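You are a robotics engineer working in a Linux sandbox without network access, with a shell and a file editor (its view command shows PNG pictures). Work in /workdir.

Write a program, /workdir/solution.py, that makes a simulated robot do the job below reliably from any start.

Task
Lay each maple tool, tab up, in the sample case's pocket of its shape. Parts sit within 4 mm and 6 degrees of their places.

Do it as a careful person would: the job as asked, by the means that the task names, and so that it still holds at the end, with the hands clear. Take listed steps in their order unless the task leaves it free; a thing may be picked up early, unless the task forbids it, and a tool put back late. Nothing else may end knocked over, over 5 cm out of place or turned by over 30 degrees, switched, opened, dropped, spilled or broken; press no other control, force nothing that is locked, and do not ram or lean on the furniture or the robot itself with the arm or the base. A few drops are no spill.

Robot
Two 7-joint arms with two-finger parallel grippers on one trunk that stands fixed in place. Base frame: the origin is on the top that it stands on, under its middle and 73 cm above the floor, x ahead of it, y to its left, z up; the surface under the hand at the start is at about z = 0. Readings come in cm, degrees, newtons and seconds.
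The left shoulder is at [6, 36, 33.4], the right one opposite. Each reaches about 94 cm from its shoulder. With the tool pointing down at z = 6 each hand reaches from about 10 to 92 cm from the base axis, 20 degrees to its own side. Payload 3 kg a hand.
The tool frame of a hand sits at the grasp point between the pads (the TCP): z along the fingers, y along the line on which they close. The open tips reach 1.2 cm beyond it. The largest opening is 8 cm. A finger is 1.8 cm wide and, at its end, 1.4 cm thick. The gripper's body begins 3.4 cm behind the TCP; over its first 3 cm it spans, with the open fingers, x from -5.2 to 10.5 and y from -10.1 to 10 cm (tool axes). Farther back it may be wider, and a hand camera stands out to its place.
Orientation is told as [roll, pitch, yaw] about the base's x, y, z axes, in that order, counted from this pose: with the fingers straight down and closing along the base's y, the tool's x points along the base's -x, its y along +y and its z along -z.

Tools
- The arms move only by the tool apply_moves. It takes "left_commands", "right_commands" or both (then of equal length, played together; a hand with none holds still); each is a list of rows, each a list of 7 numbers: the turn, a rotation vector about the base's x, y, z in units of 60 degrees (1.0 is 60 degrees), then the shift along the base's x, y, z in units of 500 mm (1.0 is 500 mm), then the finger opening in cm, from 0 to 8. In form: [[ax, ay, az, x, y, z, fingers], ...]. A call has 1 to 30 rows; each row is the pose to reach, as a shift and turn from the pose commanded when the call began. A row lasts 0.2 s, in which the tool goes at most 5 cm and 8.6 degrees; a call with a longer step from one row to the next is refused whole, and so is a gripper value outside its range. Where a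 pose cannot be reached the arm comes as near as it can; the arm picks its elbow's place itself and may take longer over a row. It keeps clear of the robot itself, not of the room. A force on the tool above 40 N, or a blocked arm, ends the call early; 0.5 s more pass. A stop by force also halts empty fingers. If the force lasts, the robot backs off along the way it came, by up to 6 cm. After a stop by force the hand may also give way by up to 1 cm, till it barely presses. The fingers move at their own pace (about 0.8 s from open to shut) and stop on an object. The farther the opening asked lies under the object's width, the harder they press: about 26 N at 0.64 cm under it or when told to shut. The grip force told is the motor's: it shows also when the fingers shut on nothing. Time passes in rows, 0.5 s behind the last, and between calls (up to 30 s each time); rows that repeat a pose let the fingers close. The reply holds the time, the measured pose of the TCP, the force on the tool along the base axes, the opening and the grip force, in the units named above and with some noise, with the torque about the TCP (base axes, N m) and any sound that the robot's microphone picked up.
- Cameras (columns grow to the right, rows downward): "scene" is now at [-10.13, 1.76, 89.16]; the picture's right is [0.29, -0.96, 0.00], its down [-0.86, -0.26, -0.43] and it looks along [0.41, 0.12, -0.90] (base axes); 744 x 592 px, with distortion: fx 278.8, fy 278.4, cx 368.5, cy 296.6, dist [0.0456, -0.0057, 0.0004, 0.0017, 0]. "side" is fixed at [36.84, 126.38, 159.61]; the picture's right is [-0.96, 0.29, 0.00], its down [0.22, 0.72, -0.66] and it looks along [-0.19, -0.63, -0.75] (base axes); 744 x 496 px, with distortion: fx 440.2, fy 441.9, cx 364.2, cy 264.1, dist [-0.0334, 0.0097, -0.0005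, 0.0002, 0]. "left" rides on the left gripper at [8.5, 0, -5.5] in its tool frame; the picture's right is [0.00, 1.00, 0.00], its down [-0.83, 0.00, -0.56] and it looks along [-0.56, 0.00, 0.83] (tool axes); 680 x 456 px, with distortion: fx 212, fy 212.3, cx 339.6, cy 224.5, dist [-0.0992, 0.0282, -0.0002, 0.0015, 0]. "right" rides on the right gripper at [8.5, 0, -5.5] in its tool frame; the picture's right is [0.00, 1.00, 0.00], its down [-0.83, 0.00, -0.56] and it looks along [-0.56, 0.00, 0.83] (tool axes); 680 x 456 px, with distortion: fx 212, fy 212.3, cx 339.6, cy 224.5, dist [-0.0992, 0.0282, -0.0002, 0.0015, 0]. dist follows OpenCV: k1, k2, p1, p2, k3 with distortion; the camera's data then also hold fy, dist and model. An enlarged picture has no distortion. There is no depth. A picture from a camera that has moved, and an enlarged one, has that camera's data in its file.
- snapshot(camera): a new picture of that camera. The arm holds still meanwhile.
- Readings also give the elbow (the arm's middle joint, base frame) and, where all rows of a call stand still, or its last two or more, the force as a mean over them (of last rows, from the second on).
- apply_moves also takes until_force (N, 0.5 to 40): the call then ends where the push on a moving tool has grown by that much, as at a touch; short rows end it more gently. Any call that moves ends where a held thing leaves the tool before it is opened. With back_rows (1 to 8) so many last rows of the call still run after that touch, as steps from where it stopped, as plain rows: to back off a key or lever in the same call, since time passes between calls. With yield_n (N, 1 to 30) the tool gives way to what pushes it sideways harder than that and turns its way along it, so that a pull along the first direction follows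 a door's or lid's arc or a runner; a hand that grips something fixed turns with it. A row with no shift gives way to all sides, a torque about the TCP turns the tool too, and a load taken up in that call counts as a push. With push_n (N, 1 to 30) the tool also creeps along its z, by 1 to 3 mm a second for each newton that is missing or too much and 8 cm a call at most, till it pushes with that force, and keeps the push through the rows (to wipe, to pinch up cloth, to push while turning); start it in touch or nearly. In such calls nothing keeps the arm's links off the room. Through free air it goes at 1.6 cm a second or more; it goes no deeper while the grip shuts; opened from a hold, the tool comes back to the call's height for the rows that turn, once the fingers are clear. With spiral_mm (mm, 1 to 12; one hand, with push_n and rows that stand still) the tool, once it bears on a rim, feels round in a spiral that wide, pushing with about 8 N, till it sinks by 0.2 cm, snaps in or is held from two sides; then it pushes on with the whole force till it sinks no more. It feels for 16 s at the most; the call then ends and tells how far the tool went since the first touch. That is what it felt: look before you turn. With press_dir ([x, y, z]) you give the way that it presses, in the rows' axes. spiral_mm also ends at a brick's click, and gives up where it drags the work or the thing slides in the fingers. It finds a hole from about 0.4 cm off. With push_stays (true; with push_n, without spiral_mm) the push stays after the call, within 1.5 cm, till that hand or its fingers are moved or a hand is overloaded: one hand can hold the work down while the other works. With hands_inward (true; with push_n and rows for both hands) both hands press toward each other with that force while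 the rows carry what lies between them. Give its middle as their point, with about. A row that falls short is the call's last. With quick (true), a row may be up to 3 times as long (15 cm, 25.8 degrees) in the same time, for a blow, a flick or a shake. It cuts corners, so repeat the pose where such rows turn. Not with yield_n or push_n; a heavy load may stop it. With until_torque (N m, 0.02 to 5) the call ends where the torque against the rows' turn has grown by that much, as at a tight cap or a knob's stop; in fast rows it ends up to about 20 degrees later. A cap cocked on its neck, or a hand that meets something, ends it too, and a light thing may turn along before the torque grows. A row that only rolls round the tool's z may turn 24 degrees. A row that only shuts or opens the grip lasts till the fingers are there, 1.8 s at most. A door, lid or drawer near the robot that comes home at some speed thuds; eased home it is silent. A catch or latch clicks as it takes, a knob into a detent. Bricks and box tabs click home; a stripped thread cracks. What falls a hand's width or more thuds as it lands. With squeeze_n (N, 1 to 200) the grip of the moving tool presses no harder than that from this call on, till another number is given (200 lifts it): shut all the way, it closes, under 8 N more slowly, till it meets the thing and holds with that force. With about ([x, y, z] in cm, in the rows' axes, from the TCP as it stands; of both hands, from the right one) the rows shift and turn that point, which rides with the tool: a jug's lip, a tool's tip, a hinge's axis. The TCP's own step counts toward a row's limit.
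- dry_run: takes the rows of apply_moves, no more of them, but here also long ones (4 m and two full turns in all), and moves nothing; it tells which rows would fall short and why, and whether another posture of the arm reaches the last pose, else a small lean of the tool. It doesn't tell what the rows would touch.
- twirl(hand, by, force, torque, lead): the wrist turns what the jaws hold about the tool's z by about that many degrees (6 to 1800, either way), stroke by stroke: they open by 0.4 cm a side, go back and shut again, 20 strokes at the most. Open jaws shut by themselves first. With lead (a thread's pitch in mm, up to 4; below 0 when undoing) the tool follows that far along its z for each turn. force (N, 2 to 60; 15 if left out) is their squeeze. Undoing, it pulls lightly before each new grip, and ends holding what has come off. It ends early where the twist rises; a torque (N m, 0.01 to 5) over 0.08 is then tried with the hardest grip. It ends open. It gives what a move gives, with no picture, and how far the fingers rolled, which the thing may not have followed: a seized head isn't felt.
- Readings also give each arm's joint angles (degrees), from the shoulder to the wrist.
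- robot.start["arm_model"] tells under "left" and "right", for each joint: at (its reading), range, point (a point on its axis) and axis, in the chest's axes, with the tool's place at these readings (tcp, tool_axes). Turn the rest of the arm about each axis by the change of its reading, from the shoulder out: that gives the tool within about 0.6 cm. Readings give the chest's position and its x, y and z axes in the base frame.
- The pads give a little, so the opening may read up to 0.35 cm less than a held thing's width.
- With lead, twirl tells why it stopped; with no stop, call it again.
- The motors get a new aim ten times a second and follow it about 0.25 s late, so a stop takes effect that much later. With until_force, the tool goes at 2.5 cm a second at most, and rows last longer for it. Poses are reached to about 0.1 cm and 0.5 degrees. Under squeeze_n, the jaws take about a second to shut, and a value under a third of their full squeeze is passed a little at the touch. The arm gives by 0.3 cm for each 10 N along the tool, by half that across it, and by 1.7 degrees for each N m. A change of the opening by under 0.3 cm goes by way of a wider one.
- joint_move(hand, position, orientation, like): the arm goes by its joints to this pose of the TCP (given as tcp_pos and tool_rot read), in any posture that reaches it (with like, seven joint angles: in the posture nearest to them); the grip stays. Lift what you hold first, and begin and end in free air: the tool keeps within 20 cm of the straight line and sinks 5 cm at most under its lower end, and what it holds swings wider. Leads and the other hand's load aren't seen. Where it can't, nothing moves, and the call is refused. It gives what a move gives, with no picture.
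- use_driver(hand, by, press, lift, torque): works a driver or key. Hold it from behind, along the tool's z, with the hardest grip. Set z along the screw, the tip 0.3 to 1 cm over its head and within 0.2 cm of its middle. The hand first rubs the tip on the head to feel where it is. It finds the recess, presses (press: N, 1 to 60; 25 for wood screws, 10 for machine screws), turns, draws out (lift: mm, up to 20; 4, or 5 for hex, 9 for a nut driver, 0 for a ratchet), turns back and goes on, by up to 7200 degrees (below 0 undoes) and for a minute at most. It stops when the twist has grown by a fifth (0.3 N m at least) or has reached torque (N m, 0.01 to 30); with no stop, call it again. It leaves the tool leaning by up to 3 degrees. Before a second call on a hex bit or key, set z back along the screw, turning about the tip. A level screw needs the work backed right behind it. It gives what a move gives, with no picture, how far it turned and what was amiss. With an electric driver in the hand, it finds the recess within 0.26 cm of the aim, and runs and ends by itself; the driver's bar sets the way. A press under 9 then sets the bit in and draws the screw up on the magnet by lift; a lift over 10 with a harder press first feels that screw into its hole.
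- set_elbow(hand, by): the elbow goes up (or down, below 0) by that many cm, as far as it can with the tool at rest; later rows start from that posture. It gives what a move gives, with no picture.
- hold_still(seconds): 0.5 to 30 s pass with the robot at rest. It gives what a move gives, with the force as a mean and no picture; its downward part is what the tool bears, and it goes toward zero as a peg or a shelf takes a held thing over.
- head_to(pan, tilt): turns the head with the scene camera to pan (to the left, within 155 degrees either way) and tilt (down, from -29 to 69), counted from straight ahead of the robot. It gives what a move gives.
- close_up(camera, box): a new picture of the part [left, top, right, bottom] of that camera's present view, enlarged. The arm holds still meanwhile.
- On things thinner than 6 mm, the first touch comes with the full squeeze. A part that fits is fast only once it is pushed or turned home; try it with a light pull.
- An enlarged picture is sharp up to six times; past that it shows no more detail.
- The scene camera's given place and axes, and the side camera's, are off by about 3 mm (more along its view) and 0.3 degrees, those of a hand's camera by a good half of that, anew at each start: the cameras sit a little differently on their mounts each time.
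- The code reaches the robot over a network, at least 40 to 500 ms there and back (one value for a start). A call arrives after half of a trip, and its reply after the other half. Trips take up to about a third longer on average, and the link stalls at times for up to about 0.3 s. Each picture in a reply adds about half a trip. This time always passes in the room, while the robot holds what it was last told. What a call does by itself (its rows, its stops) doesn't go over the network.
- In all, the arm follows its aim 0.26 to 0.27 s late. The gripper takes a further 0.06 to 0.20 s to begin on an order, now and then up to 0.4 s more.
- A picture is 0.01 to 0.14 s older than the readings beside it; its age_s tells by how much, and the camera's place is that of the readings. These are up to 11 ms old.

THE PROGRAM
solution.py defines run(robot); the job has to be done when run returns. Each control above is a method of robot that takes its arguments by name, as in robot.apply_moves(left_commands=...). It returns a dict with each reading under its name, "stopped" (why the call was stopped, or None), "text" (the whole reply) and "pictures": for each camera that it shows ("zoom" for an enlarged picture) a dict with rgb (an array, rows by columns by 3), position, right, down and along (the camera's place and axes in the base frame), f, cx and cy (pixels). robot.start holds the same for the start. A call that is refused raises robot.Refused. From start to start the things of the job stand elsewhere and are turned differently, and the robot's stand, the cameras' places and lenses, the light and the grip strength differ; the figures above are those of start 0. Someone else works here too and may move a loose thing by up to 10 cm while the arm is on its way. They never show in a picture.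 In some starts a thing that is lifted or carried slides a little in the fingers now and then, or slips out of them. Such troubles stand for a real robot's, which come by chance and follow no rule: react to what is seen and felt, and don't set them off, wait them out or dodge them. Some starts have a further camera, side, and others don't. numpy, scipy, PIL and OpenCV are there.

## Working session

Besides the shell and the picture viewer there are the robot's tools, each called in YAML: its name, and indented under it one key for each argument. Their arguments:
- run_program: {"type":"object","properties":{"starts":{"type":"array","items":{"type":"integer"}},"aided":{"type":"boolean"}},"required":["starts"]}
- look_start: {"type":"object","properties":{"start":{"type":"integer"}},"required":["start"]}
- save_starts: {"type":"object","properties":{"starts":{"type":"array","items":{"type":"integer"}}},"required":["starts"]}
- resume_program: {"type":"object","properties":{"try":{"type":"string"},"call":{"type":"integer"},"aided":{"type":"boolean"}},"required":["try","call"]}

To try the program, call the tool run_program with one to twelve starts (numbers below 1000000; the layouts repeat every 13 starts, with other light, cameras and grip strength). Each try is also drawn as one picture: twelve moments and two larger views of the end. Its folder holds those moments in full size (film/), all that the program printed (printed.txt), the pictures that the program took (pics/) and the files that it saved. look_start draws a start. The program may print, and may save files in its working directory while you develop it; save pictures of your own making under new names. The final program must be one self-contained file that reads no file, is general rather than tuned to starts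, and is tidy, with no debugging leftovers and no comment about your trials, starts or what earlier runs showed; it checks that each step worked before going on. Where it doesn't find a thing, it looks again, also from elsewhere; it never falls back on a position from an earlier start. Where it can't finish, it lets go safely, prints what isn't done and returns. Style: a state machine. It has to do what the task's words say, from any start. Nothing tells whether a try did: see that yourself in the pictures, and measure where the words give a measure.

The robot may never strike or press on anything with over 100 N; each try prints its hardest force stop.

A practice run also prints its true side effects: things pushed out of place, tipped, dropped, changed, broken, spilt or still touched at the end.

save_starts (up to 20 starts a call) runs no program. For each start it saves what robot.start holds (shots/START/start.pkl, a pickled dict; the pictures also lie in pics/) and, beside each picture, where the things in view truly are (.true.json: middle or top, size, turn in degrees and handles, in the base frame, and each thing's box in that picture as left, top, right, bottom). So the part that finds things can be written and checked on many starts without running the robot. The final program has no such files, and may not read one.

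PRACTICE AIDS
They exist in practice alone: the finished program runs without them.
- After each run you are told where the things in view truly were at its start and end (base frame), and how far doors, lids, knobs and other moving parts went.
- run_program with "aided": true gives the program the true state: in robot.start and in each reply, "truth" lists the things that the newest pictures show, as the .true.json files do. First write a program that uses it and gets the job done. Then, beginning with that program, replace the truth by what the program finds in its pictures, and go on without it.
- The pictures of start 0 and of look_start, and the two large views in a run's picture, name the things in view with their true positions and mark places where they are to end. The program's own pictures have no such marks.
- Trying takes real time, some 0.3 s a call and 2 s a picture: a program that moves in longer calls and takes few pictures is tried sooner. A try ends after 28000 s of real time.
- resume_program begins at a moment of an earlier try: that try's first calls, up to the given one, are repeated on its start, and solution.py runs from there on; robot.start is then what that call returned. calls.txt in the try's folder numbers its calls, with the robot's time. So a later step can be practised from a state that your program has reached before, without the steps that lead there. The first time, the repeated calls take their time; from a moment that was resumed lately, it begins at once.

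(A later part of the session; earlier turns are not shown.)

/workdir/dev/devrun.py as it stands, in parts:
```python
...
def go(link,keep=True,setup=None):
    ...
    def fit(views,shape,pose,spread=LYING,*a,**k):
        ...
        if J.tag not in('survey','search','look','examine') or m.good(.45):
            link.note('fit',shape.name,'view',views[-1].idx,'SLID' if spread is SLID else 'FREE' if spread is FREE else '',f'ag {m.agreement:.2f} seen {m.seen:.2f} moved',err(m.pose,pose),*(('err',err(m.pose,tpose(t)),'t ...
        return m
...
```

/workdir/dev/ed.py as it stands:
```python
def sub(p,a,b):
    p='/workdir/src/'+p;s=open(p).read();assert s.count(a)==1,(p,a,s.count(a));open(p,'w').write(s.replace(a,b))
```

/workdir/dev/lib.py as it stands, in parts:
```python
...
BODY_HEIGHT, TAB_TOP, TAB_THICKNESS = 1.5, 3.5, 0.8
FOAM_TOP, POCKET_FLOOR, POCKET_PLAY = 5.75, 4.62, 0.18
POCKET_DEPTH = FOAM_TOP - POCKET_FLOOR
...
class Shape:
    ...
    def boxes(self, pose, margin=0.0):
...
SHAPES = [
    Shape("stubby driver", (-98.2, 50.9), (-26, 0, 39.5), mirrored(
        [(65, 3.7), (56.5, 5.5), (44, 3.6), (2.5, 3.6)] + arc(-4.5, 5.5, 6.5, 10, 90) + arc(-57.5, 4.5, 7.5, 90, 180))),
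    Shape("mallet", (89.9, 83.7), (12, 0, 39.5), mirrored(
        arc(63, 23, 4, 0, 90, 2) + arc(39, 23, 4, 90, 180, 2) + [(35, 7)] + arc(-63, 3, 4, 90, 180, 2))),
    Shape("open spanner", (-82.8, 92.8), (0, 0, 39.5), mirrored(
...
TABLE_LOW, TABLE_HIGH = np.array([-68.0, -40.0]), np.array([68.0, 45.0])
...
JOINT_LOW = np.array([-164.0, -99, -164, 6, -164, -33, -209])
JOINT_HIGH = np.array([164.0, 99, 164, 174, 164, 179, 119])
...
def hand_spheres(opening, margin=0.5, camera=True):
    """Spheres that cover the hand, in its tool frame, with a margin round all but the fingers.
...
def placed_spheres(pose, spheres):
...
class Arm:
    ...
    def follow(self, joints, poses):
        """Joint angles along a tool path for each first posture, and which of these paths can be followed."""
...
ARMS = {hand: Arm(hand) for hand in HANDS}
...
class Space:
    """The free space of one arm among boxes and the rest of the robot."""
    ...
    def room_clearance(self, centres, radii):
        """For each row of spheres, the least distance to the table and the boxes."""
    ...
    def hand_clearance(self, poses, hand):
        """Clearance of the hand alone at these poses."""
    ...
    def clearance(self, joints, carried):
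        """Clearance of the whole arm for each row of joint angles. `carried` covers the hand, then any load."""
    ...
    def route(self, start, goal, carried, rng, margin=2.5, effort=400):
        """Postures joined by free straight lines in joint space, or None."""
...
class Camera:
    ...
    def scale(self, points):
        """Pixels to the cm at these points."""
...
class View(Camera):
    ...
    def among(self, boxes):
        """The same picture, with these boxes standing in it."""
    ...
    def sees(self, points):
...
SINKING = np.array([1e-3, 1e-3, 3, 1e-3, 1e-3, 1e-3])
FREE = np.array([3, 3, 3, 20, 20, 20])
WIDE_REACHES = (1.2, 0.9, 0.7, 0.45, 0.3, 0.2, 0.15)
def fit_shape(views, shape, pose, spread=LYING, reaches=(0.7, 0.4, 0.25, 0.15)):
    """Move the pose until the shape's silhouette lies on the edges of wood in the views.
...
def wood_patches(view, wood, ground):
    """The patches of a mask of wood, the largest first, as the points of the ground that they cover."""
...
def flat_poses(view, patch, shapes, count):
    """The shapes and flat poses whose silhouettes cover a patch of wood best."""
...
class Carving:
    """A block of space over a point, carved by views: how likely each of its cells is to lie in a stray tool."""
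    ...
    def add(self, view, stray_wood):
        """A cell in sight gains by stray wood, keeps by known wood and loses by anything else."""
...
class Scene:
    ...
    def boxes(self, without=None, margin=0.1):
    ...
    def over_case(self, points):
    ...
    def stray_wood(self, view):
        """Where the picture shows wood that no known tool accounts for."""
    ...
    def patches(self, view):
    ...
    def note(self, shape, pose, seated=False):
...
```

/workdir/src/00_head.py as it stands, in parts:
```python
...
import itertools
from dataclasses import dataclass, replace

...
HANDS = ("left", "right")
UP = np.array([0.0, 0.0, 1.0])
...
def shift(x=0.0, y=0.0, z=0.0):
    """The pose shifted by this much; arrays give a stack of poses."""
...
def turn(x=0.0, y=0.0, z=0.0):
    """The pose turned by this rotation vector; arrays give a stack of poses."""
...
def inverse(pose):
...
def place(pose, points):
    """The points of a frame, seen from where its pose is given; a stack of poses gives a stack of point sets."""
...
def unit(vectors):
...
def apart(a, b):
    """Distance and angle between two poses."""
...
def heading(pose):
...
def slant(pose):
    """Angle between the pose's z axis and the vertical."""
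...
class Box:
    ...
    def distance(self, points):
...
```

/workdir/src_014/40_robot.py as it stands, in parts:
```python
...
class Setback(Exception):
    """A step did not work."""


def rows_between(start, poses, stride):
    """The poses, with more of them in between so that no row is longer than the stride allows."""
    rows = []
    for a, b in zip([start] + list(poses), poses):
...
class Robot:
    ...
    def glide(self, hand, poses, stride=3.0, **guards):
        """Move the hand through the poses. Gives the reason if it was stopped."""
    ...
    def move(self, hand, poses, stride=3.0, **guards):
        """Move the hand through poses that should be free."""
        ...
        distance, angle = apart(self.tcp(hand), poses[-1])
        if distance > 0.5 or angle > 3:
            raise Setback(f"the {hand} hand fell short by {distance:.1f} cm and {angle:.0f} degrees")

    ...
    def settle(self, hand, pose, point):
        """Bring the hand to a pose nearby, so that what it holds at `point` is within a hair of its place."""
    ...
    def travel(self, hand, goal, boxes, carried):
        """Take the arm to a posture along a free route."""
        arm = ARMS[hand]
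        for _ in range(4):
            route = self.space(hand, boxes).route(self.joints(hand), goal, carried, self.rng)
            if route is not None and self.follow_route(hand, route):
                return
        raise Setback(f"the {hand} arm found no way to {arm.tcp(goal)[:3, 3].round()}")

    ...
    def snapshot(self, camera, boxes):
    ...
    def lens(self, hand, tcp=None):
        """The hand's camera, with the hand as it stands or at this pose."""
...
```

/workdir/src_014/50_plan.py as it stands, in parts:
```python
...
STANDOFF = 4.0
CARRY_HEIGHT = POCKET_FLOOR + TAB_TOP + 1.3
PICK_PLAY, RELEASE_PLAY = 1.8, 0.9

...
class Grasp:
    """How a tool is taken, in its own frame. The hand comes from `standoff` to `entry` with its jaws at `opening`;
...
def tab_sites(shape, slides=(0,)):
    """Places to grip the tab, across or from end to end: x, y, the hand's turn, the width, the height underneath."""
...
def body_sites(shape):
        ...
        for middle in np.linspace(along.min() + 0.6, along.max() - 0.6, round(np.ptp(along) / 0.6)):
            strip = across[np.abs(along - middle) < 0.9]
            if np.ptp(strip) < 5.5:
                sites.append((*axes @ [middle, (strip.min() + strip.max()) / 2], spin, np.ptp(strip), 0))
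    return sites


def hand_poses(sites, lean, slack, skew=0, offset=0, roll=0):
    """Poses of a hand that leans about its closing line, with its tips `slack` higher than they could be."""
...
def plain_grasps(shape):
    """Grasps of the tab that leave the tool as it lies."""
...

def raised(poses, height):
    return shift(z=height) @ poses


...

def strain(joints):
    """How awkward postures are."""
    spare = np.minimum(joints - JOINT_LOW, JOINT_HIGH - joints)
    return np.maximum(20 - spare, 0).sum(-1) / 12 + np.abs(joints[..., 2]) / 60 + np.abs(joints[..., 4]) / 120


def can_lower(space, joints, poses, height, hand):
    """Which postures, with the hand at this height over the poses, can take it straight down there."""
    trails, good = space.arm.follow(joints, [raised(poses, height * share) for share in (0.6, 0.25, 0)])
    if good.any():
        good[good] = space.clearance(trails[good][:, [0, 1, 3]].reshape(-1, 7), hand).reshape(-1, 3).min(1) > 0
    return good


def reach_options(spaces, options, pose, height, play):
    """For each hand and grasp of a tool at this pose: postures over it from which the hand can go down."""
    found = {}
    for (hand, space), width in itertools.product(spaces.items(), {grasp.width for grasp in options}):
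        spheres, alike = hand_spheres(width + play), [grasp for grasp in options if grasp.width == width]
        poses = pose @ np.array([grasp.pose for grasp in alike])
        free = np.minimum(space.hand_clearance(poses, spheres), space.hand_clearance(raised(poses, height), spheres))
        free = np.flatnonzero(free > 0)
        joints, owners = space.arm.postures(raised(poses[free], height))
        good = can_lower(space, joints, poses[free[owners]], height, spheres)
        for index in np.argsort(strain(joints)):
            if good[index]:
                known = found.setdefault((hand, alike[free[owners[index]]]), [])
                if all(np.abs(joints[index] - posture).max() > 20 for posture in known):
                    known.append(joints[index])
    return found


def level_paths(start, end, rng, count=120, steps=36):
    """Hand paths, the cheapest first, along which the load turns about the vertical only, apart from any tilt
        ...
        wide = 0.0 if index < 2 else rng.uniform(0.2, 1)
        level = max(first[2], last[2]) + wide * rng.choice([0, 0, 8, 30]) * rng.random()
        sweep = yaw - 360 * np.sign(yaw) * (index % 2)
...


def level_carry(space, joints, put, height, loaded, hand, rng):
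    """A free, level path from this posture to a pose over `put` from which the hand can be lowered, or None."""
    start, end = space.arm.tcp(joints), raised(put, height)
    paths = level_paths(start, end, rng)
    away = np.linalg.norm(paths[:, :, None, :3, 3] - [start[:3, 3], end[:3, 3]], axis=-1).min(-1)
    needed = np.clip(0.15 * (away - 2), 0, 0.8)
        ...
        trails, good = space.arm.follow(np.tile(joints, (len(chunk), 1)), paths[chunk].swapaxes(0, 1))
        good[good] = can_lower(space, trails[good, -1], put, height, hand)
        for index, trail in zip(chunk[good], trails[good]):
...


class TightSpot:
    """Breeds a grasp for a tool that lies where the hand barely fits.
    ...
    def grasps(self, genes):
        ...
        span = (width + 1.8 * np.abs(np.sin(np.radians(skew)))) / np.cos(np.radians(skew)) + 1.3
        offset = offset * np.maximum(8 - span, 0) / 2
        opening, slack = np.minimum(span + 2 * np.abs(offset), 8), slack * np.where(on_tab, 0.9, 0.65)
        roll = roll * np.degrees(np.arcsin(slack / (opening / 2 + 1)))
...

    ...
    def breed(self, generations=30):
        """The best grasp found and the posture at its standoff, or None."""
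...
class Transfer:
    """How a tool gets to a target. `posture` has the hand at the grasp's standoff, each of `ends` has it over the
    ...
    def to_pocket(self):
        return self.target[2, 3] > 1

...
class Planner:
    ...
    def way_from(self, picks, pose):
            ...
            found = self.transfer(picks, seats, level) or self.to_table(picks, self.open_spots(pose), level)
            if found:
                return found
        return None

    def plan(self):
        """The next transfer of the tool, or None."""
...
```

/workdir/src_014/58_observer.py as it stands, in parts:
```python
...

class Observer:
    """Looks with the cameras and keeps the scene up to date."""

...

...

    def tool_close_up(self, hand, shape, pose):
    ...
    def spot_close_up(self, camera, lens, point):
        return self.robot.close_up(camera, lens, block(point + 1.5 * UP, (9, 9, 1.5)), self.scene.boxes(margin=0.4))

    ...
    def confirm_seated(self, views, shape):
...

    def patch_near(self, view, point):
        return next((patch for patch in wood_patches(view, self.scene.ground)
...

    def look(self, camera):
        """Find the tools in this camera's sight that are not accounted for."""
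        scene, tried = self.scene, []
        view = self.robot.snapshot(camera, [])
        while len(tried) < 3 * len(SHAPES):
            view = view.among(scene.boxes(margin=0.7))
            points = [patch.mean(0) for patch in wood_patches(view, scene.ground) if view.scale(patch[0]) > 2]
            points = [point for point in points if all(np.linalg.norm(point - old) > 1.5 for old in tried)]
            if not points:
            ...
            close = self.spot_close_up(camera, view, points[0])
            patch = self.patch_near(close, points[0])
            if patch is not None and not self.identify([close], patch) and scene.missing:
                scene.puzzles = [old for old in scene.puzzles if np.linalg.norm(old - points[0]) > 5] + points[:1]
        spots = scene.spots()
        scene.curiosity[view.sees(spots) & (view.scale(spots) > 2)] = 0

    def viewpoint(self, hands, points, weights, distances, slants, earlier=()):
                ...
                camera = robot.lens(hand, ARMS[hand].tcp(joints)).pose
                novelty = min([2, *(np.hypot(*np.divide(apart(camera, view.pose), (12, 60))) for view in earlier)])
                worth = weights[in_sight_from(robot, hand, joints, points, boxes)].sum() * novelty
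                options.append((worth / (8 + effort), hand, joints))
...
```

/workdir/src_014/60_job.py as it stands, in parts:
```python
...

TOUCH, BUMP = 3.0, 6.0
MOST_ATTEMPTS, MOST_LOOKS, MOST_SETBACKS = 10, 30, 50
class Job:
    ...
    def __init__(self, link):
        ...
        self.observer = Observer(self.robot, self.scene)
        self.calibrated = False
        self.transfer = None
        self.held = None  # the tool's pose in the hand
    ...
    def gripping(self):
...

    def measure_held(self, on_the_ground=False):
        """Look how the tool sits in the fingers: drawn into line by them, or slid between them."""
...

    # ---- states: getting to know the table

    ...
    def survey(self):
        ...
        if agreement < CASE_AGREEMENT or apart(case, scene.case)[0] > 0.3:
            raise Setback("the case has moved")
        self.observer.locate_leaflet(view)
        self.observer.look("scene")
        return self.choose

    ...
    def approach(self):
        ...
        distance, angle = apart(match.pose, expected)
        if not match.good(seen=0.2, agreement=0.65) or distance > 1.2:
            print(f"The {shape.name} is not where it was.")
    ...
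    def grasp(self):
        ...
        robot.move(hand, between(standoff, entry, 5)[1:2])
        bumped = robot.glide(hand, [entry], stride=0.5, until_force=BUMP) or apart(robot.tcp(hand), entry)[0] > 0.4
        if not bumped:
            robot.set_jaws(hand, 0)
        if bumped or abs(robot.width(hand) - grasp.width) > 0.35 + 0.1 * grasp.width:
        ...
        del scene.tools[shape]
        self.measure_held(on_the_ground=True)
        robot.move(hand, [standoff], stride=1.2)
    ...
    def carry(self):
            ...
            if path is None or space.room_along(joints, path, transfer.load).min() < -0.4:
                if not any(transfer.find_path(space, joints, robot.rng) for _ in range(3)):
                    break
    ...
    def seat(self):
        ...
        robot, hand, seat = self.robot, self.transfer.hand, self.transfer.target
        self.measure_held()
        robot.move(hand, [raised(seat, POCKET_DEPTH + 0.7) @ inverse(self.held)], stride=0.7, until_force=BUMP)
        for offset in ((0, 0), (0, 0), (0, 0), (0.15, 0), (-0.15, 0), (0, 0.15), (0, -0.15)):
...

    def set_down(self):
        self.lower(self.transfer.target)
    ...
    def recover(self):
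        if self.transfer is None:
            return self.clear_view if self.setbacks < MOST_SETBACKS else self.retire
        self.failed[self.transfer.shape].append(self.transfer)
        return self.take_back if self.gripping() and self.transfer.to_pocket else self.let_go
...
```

```bash
cd /workdir/dev; export OMP_NUM_THREADS=1 OPENBLAS_NUM_THREADS=1; python - <<'E'
from ed import *
def cut(p,a,b,new):
    p='/workdir/src/'+p;s=open(p).read();assert s.count(a)==1,(a,s.count(a));i=s.index(a);j=s.index(b,i) if b else len(s);open(p,'w').write(s[:i]+new+s[j:])
open('ed.py','a').write('''def cut(p,a,b,new):
    p='/workdir/src/'+p;s=open(p).read();assert s.count(a)==1,(a,s.count(a));i=s.index(a);j=s.index(b,i) if b else len(s);open(p,'w').write(s[:i]+new+s[j:])
''')
# ---- observer
cut('58_observer.py','    def patch_near(','    def look(','''    def patch_near(self, view, point, reach):
        return next((patch for patch in self.scene.patches(view)
                     if np.linalg.norm((patch - point)[:, :2], axis=1).min() < reach), None)

    def identify_flat(self, views, patch):
        """Note the tool that a patch of wood in the last view belongs to, if it lies flat on the table or in its
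        pocket. Tells whether it does."""
        scene, middle = self.scene, patch.mean(0)
        if scene.over_case(middle):
            return any(self.confirm_seated(views, shape) for shape in scene.missing
                       if np.linalg.norm(scene.seats(shape)[0][:3, 3] - middle) < 8)
        matches = [fit_shape(views, shape, pose) for shape, pose in flat_poses(views[-1], patch, SHAPES, 6)]
        best = max(matches, key=lambda match: match.score, default=None)
        if best is None or not best.good(seen=0.55):
            return False
        scene.note(best.shape, best.pose)
        return True

    def identify_stray(self, views, point):
        """Note the missing tool that the views show near a point, however it lies. Tells whether there is one."""
        scene, carving = self.scene, Carving(point)
        for view in views:
            carving.add(view, scene.stray_wood(view))
        matches = [fit_shape(views, shape, pose, FREE, WIDE_REACHES)
                   for shape in scene.missing for pose in carving.poses(shape, 8, self.robot.rng)]
        best = max(matches, key=lambda match: match.score, default=None)
        if best is None or not best.good(seen=0.3, agreement=0.72):
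            return False
        pose = best.pose
        for level in (0, FOAM_TOP):
            if slant(pose) < 4 and abs(pose[2, 3] - level) < 0.3:
                pose = shift(*pose[:2, 3], level) @ turn(z=heading(pose))
        seats = [seat for seat in scene.seats(best.shape) if np.less(apart(pose, seat), (0.35, 4)).all()]
        scene.note(best.shape, seats[0] if seats else pose, seated=bool(seats))
        return True

''')
sub('58_observer.py','''        view = self.robot.snapshot(camera, [])
        while len(tried) < 3 * len(SHAPES):
            view = view.among(scene.boxes(margin=0.7))
            points = [patch.mean(0) for patch in wood_patches(view, scene.ground) if view.scale(patch[0]) > 2]
''','''        view = self.robot.snapshot(camera, [])
        while len(tried) < 3 * len(SHAPES):
            points = [patch.mean(0) for patch in scene.patches(view) if view.scale(patch[0]) > 2]
''')
sub('58_observer.py','''            patch = self.patch_near(close, points[0])
            if patch is not None and not self.identify([close], patch) and scene.missing:''','''            patch = self.patch_near(close, points[0], 3)
            if patch is not None and not self.identify_flat([close], patch) and scene.missing:''')
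sub('58_observer.py','''        scene.curiosity[view.sees(spots) &''','''        scene.curiosity[view.among(scene.boxes(margin=0.7)).sees(spots) &''')
sub('58_observer.py','''                novelty = min([2, *(np.hypot(*np.divide(apart(camera, view.pose), (12, 60))) for view in earlier)])
''','''                novelty = min([2, *(np.hypot(parallax(camera, view.pose, points.mean(0)) / 25,
                                             apart(camera, view.pose)[1] / 150) for view in earlier)]) ** 2
''')
sub('58_observer.py','''class Observer:''','''def parallax(a, b, point):
    """The angle between the lines of sight from two cameras to a point."""
    return np.degrees(np.arccos(np.clip(unit(a[:3, 3] - point) @ unit(b[:3, 3] - point), -1, 1)))


class Observer:''')
sub('58_observer.py',"(9, 9, 1.5)), self.scene.boxes(margin=0.4))","(9, 9, 1.5)), self.scene.boxes(margin=0.2))")

# ---- robot
sub('40_robot.py','''    """A step did not work."""
''','''    """A step did not work."""


class NoWay(Setback):
    """An arm stands in free air, but finds no way to where it should go."""
''')
sub('40_robot.py','raise Setback(f"the {hand} arm found no way','raise NoWay(f"the {hand} arm found no way')
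sub('40_robot.py','if distance > 0.5 or angle > 3:','if distance > 0.8 or angle > 3:')

# ---- planner
sub('50_plan.py','CARRY_HEIGHT = POCKET_FLOOR + TAB_TOP + 1.3\n','CARRY_HEIGHT = POCKET_FLOOR + TAB_TOP + 1.6\nHEADROOMS = (8, 30, None)  # how far a level carry may rise; None stands for a carry by the joints\nUPRIGHT = 15.0\n')
cut('50_plan.py','            strip = across[','    return sites','''            strip = np.abs(along - middle) < 0.9
            low, high = across[strip].min(), across[strip].max()
            near, far = along[strip & (across < low + 0.12)], along[strip & (across > high - 0.12)]
            if high - low < 5.5 and min(near.max(), far.max()) - max(near.min(), far.min()) > 0.5:
                sites.append((*axes @ [middle, (low + high) / 2], spin, high - low, 0))
''')
cut('50_plan.py','def raised(poses','def strain(','''def righting_grasps(shape, pose, space):
    """Grasps of the tab of a tool that lies in any way, each as deep as the tool's surroundings allow."""
    up, options = pose[2, :3], []
    wood = shape.tab + shape.tab_size * np.mgrid[-0.45:0.5:0.1, -0.45:0.5:0.1, -0.45:0.5:0.1].reshape(3, -1).T
    for site, lean in itertools.product(tab_sites(shape), range(-110, 111, 10)):
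        deepest, width = hand_poses(site, lean, 0), site[3]
        closing, fingers = deepest[:3, 1], deepest[:3, 2]
        way = np.maximum(up - 0.3 * fingers, [-2, -2, 0])
        way = unit(way - closing * (way @ closing))
        tries, hand = shift(*np.outer(way, np.arange(0, 1.6, 0.1))) @ deepest, hand_spheres(width + PICK_PLAY)
        for entry in tries[space.room_clearance(place(pose @ tries, hand[:, :3]), hand[:, 3]) > 0.25][:1]:
            x, _, z = place(inverse(entry), wood).T
            area = np.mean((np.abs(x) < 0.85) & (np.abs(z) < 1.15)) * shape.tab_size.prod() / width
            if area > 0.2:
                cost = (180 - slant(pose @ entry) + abs(lean)) / 24 + 2 / area
                options.append(Grasp(entry, width, cost, entry, shift(*STANDOFF * way) @ entry, width + PICK_PLAY))
    return options


def partly_righted(shape, pose, tilt):
    """The pose in which the tool touches the table with only this much of its present tilt left."""
    tilted = turn(*tilt * unit(np.cross(pose[2, :3], UP)))
    return raised(tilted, -place(tilted, shape.corners)[:, 2].min()) if tilt else tilted


def raised(poses, height):
    return shift(z=height) @ poses


def in_pocket(target):
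    return slant(target) < 1 and target[2, 3] > 1


def hover_height(target):
    """How far over its place a tool is brought before it is lowered."""
    return CARRY_HEIGHT - target[2, 3] if in_pocket(target) else STANDOFF


''')
cut('50_plan.py','    spare = np.minimum(joints - JOINT_LOW','def level_paths','''    spare = np.minimum(joints - JOINT_LOW, JOINT_HIGH - joints)
    twisted = np.abs(joints[..., 2]) / 60 + np.abs(joints[..., 4]) / 120
    return np.maximum(20 - spare, 0).sum(-1) / 12 + twisted + np.maximum(joints[..., 3] - 163, 0) / 2


def can_lower(space, joints, uppers, poses, hand):
    """Which postures, with the hand at the upper poses, can take it straight on to the poses."""
    trails, good = space.arm.follow(joints, [poses + (uppers - poses) * share for share in (0.6, 0.25, 0)])
    if good.any():
        good[good] = space.clearance(trails[good][:, [0, 1, 3]].reshape(-1, 7), hand).reshape(-1, 3).min(1) > 0
    return good


def reach_options(spaces, grasps, uppers, poses, play):
    """For each hand and grasp: postures at its upper pose from which the hand can go on to its pose."""
    found, widths = {}, np.array([grasp.width for grasp in grasps])
    for (hand, space), width in itertools.product(spaces.items(), np.unique(widths)):
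        spheres, free = hand_spheres(width + play), np.flatnonzero(widths == width)
        free = free[np.minimum(*(space.hand_clearance(ends[free], spheres) for ends in (uppers, poses))) > 0]
        joints, owners = space.arm.postures(uppers[free])
        good = can_lower(space, joints, uppers[free[owners]], poses[free[owners]], spheres)
        for index in np.argsort(strain(joints)):
            if good[index]:
                known = found.setdefault((hand, grasps[free[owners[index]]]), [])
                if all(np.abs(joints[index] - posture).max() > 20 for posture in known):
                    known.append(joints[index])
    return found


''')
sub('50_plan.py','def level_paths(start, end, rng, count=120, steps=36):','def level_paths(start, end, headroom, rng, count=120, steps=36):')
sub('50_plan.py','wide * rng.choice([0, 0, 8, 30]) * rng.random()','wide * rng.choice([0, headroom, headroom]) * rng.random()')
sub('50_plan.py','''def level_carry(space, joints, put, height, loaded, hand, rng):
    """A free, level path from this posture to a pose over `put` from which the hand can be lowered, or None."""
    start, end = space.arm.tcp(joints), raised(put, height)
    paths = level_paths(start, end, rng)
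''','''def level_carry(space, joints, end, put, headroom, loaded, hand, rng):
    """A free, level path from this posture to `end`, from where the hand can be lowered to `put`; or None."""
    start = space.arm.tcp(joints)
    paths = level_paths(start, end, headroom, rng)
''')
sub('50_plan.py','can_lower(space, trails[good, -1], put, height, hand)','can_lower(space, trails[good, -1], end, put, hand)')
sub('50_plan.py','offset = offset * np.maximum(8 - span, 0) / 2\n','offset = offset * np.maximum(8 - span, 0) / np.where(width > TAB_THICKNESS, 2, 10)\n')
cut('50_plan.py','        return self.target[2, 3] > 1','','''        return in_pocket(self.target)

    @property
    def load(self):
        return np.vstack([hand_spheres(self.grasp.width), placed_spheres(inverse(self.grasp.pose), self.shape.spheres)])

    def find_path(self, space, joints, headroom, rng):
        """Look for a level way from this posture. Tells whether there is one."""
        put = self.target @ self.grasp.pose
        self.path = level_carry(space, joints, raised(put, hover_height(self.target)), put, headroom, self.load,
                                hand_spheres(self.grasp.width + RELEASE_PLAY), rng)
        return self.path is not None


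def grasps_among(reaches):
    return list({grasp: None for _, grasp in reaches})


class Planner:
    """Finds out how one tool gets into its pocket, unlike the transfers that have `failed`."""

    def __init__(self, scene, shape, failed, rng):
        self.scene, self.shape, self.failed, self.rng = scene, shape, failed, rng
        self.spaces = {hand: Space(hand, scene.boxes(without=shape)) for hand in HANDS}
        self.plain = plain_grasps(shape)
        self.seats = [(seat, self.puts(self.plain, seat)) for seat in scene.seats(shape)]

    def picks(self, grasps, pose):
        ends = np.reshape([(grasp.standoff, grasp.entry) for grasp in grasps], (-1, 2, 4, 4))
        return reach_options(self.spaces, grasps, *(pose @ ends).swapaxes(0, 1), PICK_PLAY)

    def puts(self, grasps, target):
        poses = target @ np.reshape([grasp.pose for grasp in grasps], (-1, 4, 4))
        return reach_options(self.spaces, grasps, raised(poses, hover_height(target)), poses, RELEASE_PLAY)

    def failures_like(self, option):
        return sum(np.exp(-(apart(option.grasp.pose, failed.grasp.pose)[1] / 25) ** 2) for failed in self.failed
                   if (failed.hand, failed.to_pocket) == (option.hand, option.to_pocket))

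    def cost(self, option):
        return option.grasp.cost + strain(option.posture) + strain(option.ends[0]) + 4 * self.failures_like(option)

    def transfer(self, picks, targets, headroom, patience=8):
        """The cheapest transfer that has a hand and a grasp in common at both ends, and a way between them."""
        options = [Transfer(hand, self.shape, grasp, posture, target, puts[hand, grasp])
                   for target, puts in targets for (hand, grasp), postures in picks.items() if (hand, grasp) in puts
                   for posture in postures[:2]]
        options = sorted((option for option in options if self.failures_like(option) < 1.5), key=self.cost)
        for option in options[:patience if headroom else 2]:
            space = self.spaces[option.hand]
            if (option.find_path(space, option.posture, headroom, self.rng) if headroom
                    else space.route(option.posture, option.ends[0], option.load, self.rng)):
                return option
        return None

    def open_spots(self, near, count=24):
        """Poses on the table, drawn at random, at which the tool would lie well clear of everything."""
        scene, rng = self.scene, self.rng
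        spots = place(scene.case, rng.uniform([*TABLE_LOW + 12, 0], [TABLE_HIGH[0] - 12, 12, 0], (400, 3)))
        room = np.min([box.distance(spots + UP) for box in scene.boxes(without=self.shape)], 0) - self.shape.radius
        reach = np.min([np.linalg.norm(spots - arm.base[:3, 3], axis=1) for arm in ARMS.values()], 0)
        merit = np.minimum(room, 5) - np.maximum(26 - reach, 0) - np.maximum(18 - np.linalg.norm(spots, axis=1), 0)
        merit -= np.linalg.norm(spots - near[:3, 3], axis=1) / 25
        order = np.argsort(-merit + rng.uniform(0, 3, len(spots)))
        return [shift(*spots[index, :2]) @ turn(z=rng.uniform(0, 360)) for index in order[room[order] > 1.5][:count]]

    def to_table(self, picks, pose, headroom, tilt=0):
        """A transfer that leaves the tool, with this much of its tilt, where it can go on to its pocket."""
        onward = grasps_among(reach for _, puts in self.seats for reach in puts)
        for spot in self.open_spots(pose):
            target = spot @ partly_righted(self.shape, pose, tilt)
            first = self.transfer(picks, [(target, self.puts(grasps_among(picks), target))], headroom, patience=3)
            if first and self.transfer(self.picks(onward, spot), self.seats, HEADROOMS[0], patience=3):
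                return first
        return None

    def ways_from(self, picks, pose):
        """Attempts at a transfer with one of these picks: low and level rather than high, to the pocket rather than
        to the table, and upright rather than only less tilted."""
        for headroom in HEADROOMS if picks else ():
            if slant(pose) < UPRIGHT:
                seats = [(seat, self.puts(grasps_among(picks), seat)) for seat, _ in self.seats]
                yield self.transfer(picks, seats, headroom)
            for tilt in (0, 25, 55, 90):
                if tilt < max(slant(pose) - 40, 1):
                    yield self.to_table(picks, pose, headroom, tilt)

    def ways(self):
        """Attempts at a transfer, with ever more awkward grasps."""
        pose = self.scene.tools[self.shape]
        if slant(pose) < UPRIGHT:
            yield from self.ways_from(self.picks(self.plain, pose), pose)
        if slant(pose) > 1 or pose[2, 3] > 1:
            grasps = righting_grasps(self.shape, pose, self.spaces[HANDS[0]])
            yield from self.ways_from(self.picks(grasps, pose), pose)
        if slant(pose) < UPRIGHT:
            bred = {hand: TightSpot(space, self.shape, pose, self.rng).breed() for hand, space in self.spaces.items()}
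            yield from self.ways_from({(hand, best[0]): [best[1]] for hand, best in bred.items() if best}, pose)

    def plan(self):
        """The next transfer of the tool, or None."""
        return next(filter(None, self.ways()), None)

    def way_back(self, transfer, joints):
        """A transfer that takes the tool from the hand, in this posture, to the table; or None."""
        picks, here = {(transfer.hand, transfer.grasp): [joints]}, ARMS[transfer.hand].tcp(joints)
        return next(filter(None, (self.to_table(picks, here, headroom) for headroom in HEADROOMS)), None)
''')

# ---- job
sub('60_job.py','TOUCH, BUMP = 3.0, 6.0','TOUCH, BUMP, PRESS = 3.0, 6.0, 8.0')
sub('60_job.py','''            if found:
                self.travel(*found)
                return found[0]
''','''            if found:
                with suppress(NoWay):
                    self.travel(*found)
                    return found[0]
''')
sub('00_head.py','from dataclasses','from contextlib import suppress\nfrom dataclasses')
cut('60_job.py','    def measure_held(','    # ---- states: getting','''    def measure_held(self, least_slide):
        """Look how the tool sits in the fingers; a smaller slide than the one given is taken for none."""
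        hand, shape = self.transfer.hand, self.transfer.shape
        tcp = self.robot.tcp(hand)
        pose = tcp @ self.held
        view = self.observer.tool_close_up(hand, shape, pose)
        slid = fit_shape([view], shape, pose, SINKING, WIDE_REACHES).pose
        match = fit_shape([view], shape, slid if apart(slid, pose)[0] > least_slide else pose)
        found = match.good(seen=0.1, agreement=0.6)
        if found:
            self.held = inverse(tcp) @ match.pose
        return found

    def lower(self, goal, force=TOUCH):
        """Lower the held tool to a pose, or until it touches. Gives the height of its underside."""
        hand = self.transfer.hand
        self.robot.glide(hand, [raised(goal, -0.4) @ inverse(self.held)], stride=0.2, until_force=force)
        if not self.gripping():
            raise Setback(f"the {self.transfer.shape.name} has left the fingers")
        return (self.robot.tcp(hand) @ self.held)[2, 3]

''')
sub('60_job.py','''            raise Setback("the case has moved")''','''            self.calibrated = False
            raise Setback("the case has moved")''')
sub('60_job.py','''        self.calibrated = False
        for pan''','''        for pan''')
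cut('60_job.py','        for _ in range(4):\n            hand = self.visit(HANDS, points, (14, 28)','        return self.choose','''        for count in range(1, 6):
            hand = self.visit(HANDS, points, (14, 28), (10, 55), views)
            if hand is None:
                break
            views.append(observer.spot_close_up(hand, self.robot.lens(hand), point))
            patch = observer.patch_near(views[-1], point, 6)
            if patch is None and count == 1:
                break
            if patch is not None and count > 1 and observer.identify_flat(views, patch):
                break
            if count > 2 and observer.identify_stray(views, point):
                break
''')
sub('60_job.py','''        if not match.good(seen=0.2, agreement=0.65) or distance > 1.2:''','''        if not match.good(seen=0.2, agreement=0.65 if slant(expected) < 1 else 0.45) or distance > 1.2:''')
sub('60_job.py','''        bumped = robot.glide(hand, [entry], stride=0.5, until_force=BUMP) or apart(robot.tcp(hand), entry)[0] > 0.4
''','''        robot.glide(hand, [entry], stride=0.5, until_force=BUMP)
        bumped = apart(robot.tcp(hand), entry)[0] > 0.45
''')
sub('60_job.py','self.measure_held(on_the_ground=True)','self.measure_held(least_slide=np.inf)')
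sub('60_job.py','''                if not any(transfer.find_path(space, joints, robot.rng) for _ in range(3)):''','''                if not any(transfer.find_path(space, joints, room, robot.rng) for room in sorted(HEADROOMS[:2] * 3)):''')
cut('60_job.py','        self.measure_held()\n        robot.move(hand, [raised(seat','    def set_down','''        self.measure_held(least_slide=0.27)
        robot.glide(hand, [raised(seat, POCKET_DEPTH + 0.8) @ inverse(self.held)], stride=0.7, until_force=TOUCH)
        for retry, offset in enumerate(((0, 0), (0, 0), (0.15, 0), (-0.15, 0), (0, 0.15), (0, -0.15))):
            if not (self.gripping() and self.measure_held(least_slide=0 if retry else 0.27)):
                raise Setback(f"the {self.transfer.shape.name} does not sit in the fingers as it should")
            goal = seat @ shift(*offset)
            robot.settle(hand, raised(goal, POCKET_DEPTH + 0.5) @ inverse(self.held), self.held[:3, 3])
            height = self.lower(goal)
            if POCKET_FLOOR + 0.3 < height < FOAM_TOP - 0.3:
                height = self.lower(goal, PRESS)
            if height < POCKET_FLOOR + 0.45:
                return self.release
            robot.move(hand, [raised(goal, POCKET_DEPTH + 0.7) @ inverse(self.held)])
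        raise Setback(f"the {self.transfer.shape.name} does not go into its pocket")

''')
sub('60_job.py','''        if self.transfer is None:
            return self.clear_view if self.setbacks < MOST_SETBACKS else self.retire
''','''        if self.transfer is None:
            return self.retire if self.setbacks >= MOST_SETBACKS else self.survey if self.calibrated else self.clear_view
''')
s=open('devrun.py').read().replace("'SLID' if spread is SLID","'SINK' if spread is SINKING");open('devrun.py','w').write(s)
E
python build.py; (python feas.py 0 2 4 6 8 10 12 > r1.txt 2>&1 &  python feas.py 3 5 7 9 11 > r2.txt 2>&1; wait); cat r1.txt r2.txt | cut -c1-150
```

```text
0 stubby driver [ 16.8 -25. ] -55 left 4.7 5.1 [  78.   30.    2.  120.   40.   27. -102.] stage  [ 13.7 -13.2] 0.3
0 stubby driver [ 13.7 -13.2] -144 left 3.8 5.4 [ 75.  21.   2. 133.   5.  35.  18.]   [37.6 29.8] 0.5
0 mallet [12.  51.7] -26 left 7.2 8.5 [-64.   8.  -0. 162.  -0.  60.  -0.] stage  [12.1 75.6] 0.3
0 mallet [12.1 75.6] -93 left 3.0 3.3 [-81.   9.   0. 157.   0.  13. -84.]   [40.9 11. ] 0.4
0 open spanner [ 27.8 -21. ] 85 left 3.8 7.9 [  68.   35.   -1.  109.   14.   42. -128.]   [41.8 28.3] 0.5
0 ring spanner [32.1 45.6] 144 left 1.7 12.8 [  3.  -1. -17. 169.  96.  15.  35.]   [33.6 29.9] 1.7
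2 mallet [24.6 49.4] 70 left 6.3 8.4 [-16.   4.  -7. 163. -34.  50. -12.]   [40.9 11. ] 0.4
2 open spanner [ 17.8 -24.1] -106 left 3.3 5.6 [113.  37. -35. 120. 116.  32.  58.] stage  [29.2 -9.5] 1.8
2 open spanner [29.2 -9.5] -125 right 3.8 6.5 [ 94.   8. -44. 163. -24.  11. 108.]   [41.8 28.3] 0.7
2 angle key [ 9.7 -9.3] 69 left 0.0 0.9 [ 43.  21.  38. 145. -35.  22.   1.] stage  [ 34.1 -22.3] 0.7
2 angle key [ 34.1 -22.3] 166 right 3.3 9.1 [  22.    1.   10.  169. -123.   34.  -14.]   [23.8 30.5] 0.8
2 try square [47.4 47.2] -98 left 0.0 1.0 [ -13.   15.    0.  148.    0.   17. -111.] stage  [42.8 53.2] 2.5
2 try square [42.8 53.2] 139 left 0.8 2.0 [-24.   9.   2. 157.  44.  12.  75.]   [25.5  9.2] 1.1
4 stubby driver [ 11.8 -21.8] 123 left 3.9 4.7 [ 53.  31.  31. 129. -32.  29.  52.] stage  [43.  55.7] 7.9
4 stubby driver [43.  55.7] 75 left 3.8 4.7 [ -5.  12. -13. 155.  56.  10.  93.]   [37.6  9.8] 0.5
4 open spanner [ 22.8 -35.2] -91 left 8.1 9.6 [44. 75. 47. 55. -9. 76. 70.] stage JOINTS [41.1 47.6] 6.5
4 open spanner [41.1 47.6] -162 left 3.8 4.8 [ -11.    8.   -5.  158.   38.   17. -125.]   [41.8  8.3] 0.4
4 tape measure [20.9 27.6] 15 right 5.1 7.1 [36. 65. 47. 77. -9. 75. 60.]   [35.5 -0. ] 0.5
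6 stubby driver [  9.6 -55.3] -123 right 7.2 9.0 [-54.   7.  -3. 164. -21.  59.  -5.] stage  [  8.7 -62.5] 0.5
6 stubby driver [  8.7 -62.5] 124 right 3.8 9.6 [-109.   -1.   30.  170.   34.   17.   34.]   [ 37.6 -10.2] 0.5
6 pliers [ 25.3 -49.5] -63 right 3.3 8.7 [-47.   7.   3. 158.  15.  54.   7.]   [ 34.5 -30. ] 0.6
6 tape measure [15.1 23.4] 30 right 7.2 15.2 [ 37.  41.  43. 119. 106.  13.  22.]   [ 35.5 -20. ] 0.8
6 clamp [12.9 13.8] -2 right 0.8 1.1 [ 83.  23.  -1. 131.  22.  29.  64.] stage  [16.3 10.9] 0.7
6 clamp [16.3 10.9] 67 left 4.7 9.5 [ 62.  -1.   6. 169.  29.  30.  18.]   [ 26.4 -20.5] 0.5
8 mallet [21.7 45.8] 3 left 4.2 8.6 [-17.  10.  -3. 159. -14.  61.  -4.] stage  [27.2 53.5] 0.6
8 mallet [27.2 53.5] 150 left 5.5 6.6 [-48.   5.   2. 159.  10.  46.   6.]   [40.9 -9. ] 0.5
8 open spanner [ 11.9 -21.5] -78 right 6.1 11.6 [ 50.  18.  26. 156. 160. -27.  10.] stage JOINTS [ 37.4 -55.3] 16.9
8 open spanner [ 37.4 -55.3] 1 right 3.8 4.5 [ -25.    8.   -6.  157.   25.   23. -145.]   [41.8  8.3] 0.4
8 tape measure [ 5.6 23. ] 4 left 8.9 13.5 [ 89.   3.   0. 168.   3.  59.   1.]   [35.5 -0. ] 0.4
8 magnifier [ 19.5 -50.6] 78 right 7.2 8.8 [-28.   9.  -3. 160. -16.  60.  -5.]   [28.6 11. ] 0.6
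8 pocket level [17.5 24.1] -35 right 9.8 16.2 [ 105.   32.  -22.  125.   33.   12. -102.]   [23.6 -8.9] 9.4
8 angle key [ 19.6 -36.9] -63 right 7.2 10.7 [ 13.   5.  -2. 167. -14.  57.  -3.] stage  [ 29.4 -47.9] 0.8
8 angle key [ 29.4 -47.9] -120 right 5.5 6.2 [-28.   6.   0. 158.   1.  47.   1.]   [23.8 10.5] 1.0
10 stubby driver [  2.5 -15.2] -71 left 7.2 9.5 [159.  51. -52. 118.  -0.  60. -53.] stage JOINTS [ 26.8 -20.4] 61.4
10 stubby driver [ 26.8 -20.4] 53 left 3.8 5.4 [  73.   32.   -1.  118.  -14.   22. -132.]   [37.6 29.8] 0.6
10 mallet [22.3 46.4] -19 left 7.2 9.1 [-50.   9.   4. 160.  22.  60.   6.] stage  [13.5 67.7] 0.6
10 mallet [13.5 67.7] -116 left 3.8 7.5 [ -84.    2.   10.  167.   37.   16. -136.]   [40.9 11. ] 0.9
10 open spanner [14.  -1.9] -95 left 3.0 3.3 [  78.    9.    0.  158.    0.   13. -107.] stage  [ 16.4 -14.3] 1.8
10 open spanner [ 16.4 -14.3] -152 left 3.8 7.9 [ 79.  21.  -2. 140. -12.   9.  27.]   [41.8 28.3] 0.4
10 ring spanner [ 2.8 53.5] 158 left 4.2 8.5 [-93.   6. -29. 166.  35.  58.   3.]   [33.6 29.9] 0.7
10 angle key [ 34.1 -31.2] 162 right 4.2 11.1 [  15.   -4.   -9.  170. -139.   19.  -19.]   [23.8 30.5] 0.6
10 try square [46.4 48.2] -85 left 1.8 2.2 [ -15.   13.    0.  149.    0.   18. -100.] stage  [44.  49.5] 2.4
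10 try square [44.  49.5] -173 left 1.8 4.5 [ -46.    9.   25.  158.  -15.   15. -180.]   [25.5  9.2] 0.9
12 mallet [20.6 25.6] 40 right 5.5 7.7 [ 38.  42.  36. 116.  14.  15. 100.]   [ 40.9 -19. ] 0.4
12 open spanner [ 22. -56.] -153 right 4.2 8.3 [-85.   5.   9. 167.  71.  51.  10.] stage  [ 23.1 -58.2] 3.1
12 open spanner [ 23.1 -58.2] -37 right 6.3 8.4 [-78.   6.  10. 160.  47.  47.  17.]   [41.8 -1.7] 0.5
12 pliers [ 26.6 -38.5] -160 right 4.2 10.9 [ 58.  -9. -64. 170. -28.  46.   2.]   [ 34.5 -20. ] 0.5
12 angle key [  5.5 -23.1] -54 left 6.3 7.7 [ 80.  29.   7. 127. -78.  15. 103.] stage JOINTS [28.9 21.6] 17.8
12 angle key [28.9 21.6] 155 right 0.0 0.1 [ 69.  33.   0. 113.   0.  33.  93.]   [23.8  0.5] 0.9
12 try square [54.3 12.4] 53 left 0.0 0.1 [  24.   23.    0.  132.    0.   25. -103.] stage  [44.  20.3] 1.5
12 try square [44.  20.3] -31 left 0.0 0.0 [ 20.  13.   0. 151.   0.  16. -10.]   [ 25.5 -20.8] 0.8
3 stubby driver [ 24.1 -20.3] 72 left 5.5 7.9 [43. 47. 29. 95.  2. 62. 48.]   [37.6 19.8] 0.5
3 mallet [ 8.1 21. ] -116 left 6.3 18.7 [-11. -54.  97. 170.  73.  90. -20.] stage JOINTS [11.1 65.7] 9.1
3 mallet [11.1 65.7] -135 left 5.5 7.1 [-98.   5.   8. 159.  31.  42.  17.]   [40.9  1. ] 0.5
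3 open spanner [  4.4 -15.3] 4 left 3.8 4.9 [ 52.  32.  39. 125. -28.  43.  25.] stage  [ 10.8 -16.5] 5.0
3 open spanner [ 10.8 -16.5] 121 left 3.8 4.9 [ 85.  23.   0. 133.  25.  21. -87.]   [41.8 18.3] 0.3
3 pocket level [57.8 28.9] 107 left 5.9 7.9 [ -1.  25.  -3. 131.  83.  50.  32.] stage  [40.8 47.6] 3.0
3 pocket level [40.8 47.6] -105 left 0.0 0.9 [-18.   7.   0. 161.   0.  11.  57.]   [23.6  1.1] 1.5
5 mallet [ 5.3 22.1] -143 right 8.9 11.1 [ 84.  26.   3. 128. 118.  32.  29.] stage JOINTS [ 36.  -34.3] 7.7
5 mallet [ 36.  -34.3] 179 left 5.5 6.9 [  36.   58.   33.   92.  -37.   13. -187.]   [ 35.9 -14. ] 0.4
5 open spanner [ 24.5 -34.5] 113 right 6.3 10.2 [ 13.   2.  -2. 167. -10.  51.  -3.]   [36.8  3.3] 1.0
5 ring spanner [52.6 18.1] 176 left 5.6 7.2 [-20.  24.  36. 139. -12.  20. -70.]   [28.6  4.9] 1.2
5 magnifier [  8.9 -60.2] 179 right 7.2 8.4 [-88.   1.   1. 163.   2.  46.   1.]   [23.6  6. ] 1.8
5 dusting brush [  1.9 -20.4] 139 right 4.2 9.1 [119.   4.  -2. 169. -20.  56.  -3.] stage JOINTS [ 38.4 -46.2] 25.0
5 dusting brush [ 38.4 -46.2] -67 left 2.5 3.8 [  61.   69.   12.   59.  -23.   24. -166.]   [ 25.3 -15.5] 1.2
7 mallet [ 7.  57.5] -168 left 8.1 10.1 [-64.   5. -30. 161.   9.  55.   0.]   [40.9 11. ] 1.2
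7 open spanner [14.8 -8. ] 103 left 3.8 8.1 [  82.   16.   -3.  145.   30.   22. -116.]   [41.8 28.3] 1.0
7 tape measure [13.  25.4] -73 right 8.7 16.0 [  38.   43.   38.  114. -137.    4.   85.] stage JOINTS [ 32.  -19.6] 10.4
7 tape measure [ 32.  -19.6] -106 right 1.7 2.6 [ 42.   4.  -6. 160. -21.  33. -18.]   [35.5 20. ] 1.0
7 magnifier [47.6 -7.1] 48 left 0.0 0.0 [ 45.  32.   0. 116.   0.  32.  93.] stage  [ 37.3 -12.1] 1.1
7 magnifier [ 37.3 -12.1] -71 right 1.7 2.7 [  14.   10.   21.  155.   57.   19. -129.]   [28.6 31. ] 1.0
7 plumb bob [24.3 48.5] -33 left 5.5 9.6 [-43.  -1.   3. 168.  12.  43.   6.]   [31.  20.4] 0.6
7 clamp [54.8 40. ] 113 left 6.6 9.6 [-81.  47.  57. 138. -40.  24. -66.] stage  [40.4 75.5] 7.3
7 clamp [40.4 75.5] -9 left 5.5 6.4 [-58.  35.   4. 106.  11.  66.  19.]   [26.4 19.5] 0.6
7 try square [36.1 43.2] -180 left 5.5 9.8 [  3.   3. -22. 163.  53.  38.  21.]   [25.5  9.2] 0.8
9 mallet [11.8 23.6] 2 right 7.2 9.8 [ 72.  31.   8. 133. -12. -14.  -2.]   [40.9 -9. ] 0.2
9 open spanner [ 22.9 -30. ] -82 right 7.2 8.3 [ 14.   9.   1. 160.   6.  61.   2.] stage  [ 27.9 -55.3] 0.5
9 open spanner [ 27.9 -55.3] -60 right 7.2 10.3 [-54.   7.  -9. 164.  80.  52.  11.]   [41.8  8.3] 0.9
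9 pocket level [56.1  7.7] -46 left 13.6 15.7 [ 143.  -71. -121.  101.   -2.   60.   62.] stage  [40.4 47. ] 10.6
9 pocket level [40.4 47. ] -88 left 0.0 0.7 [-18.   7.   0. 162.   0.  11.  75.]   [23.6 -8.9] 1.5
9 angle key [ 50.  -19.5] 70 right 6.7 8.6 [-27.  23.  28. 147. 100.  47.  13.] stage  [ 39.2 -35.6] 10.9
9 angle key [ 39.2 -35.6] 81 left 1.7 3.3 [ 62.  54.   3.  79.  17.  31. -49.]   [23.8 10.5] 1.1
11 mallet [26.6 34.7] 172 left 4.2 5.4 [  6.  10.  -0. 157.  -2.  62.  -1.] stage  [44.2 53.1] 1.0
11 mallet [44.2 53.1] -37 left 3.0 3.0 [-23.  13.   0. 151.   0.  16.  30.]   [40.9 -9. ] 0.4
11 open spanner [  8.6 -16.1] 107 left 6.3 8.0 [ 83.  26.  -4. 128.  68.  46.  38.]   [41.8  8.3] 0.3
```

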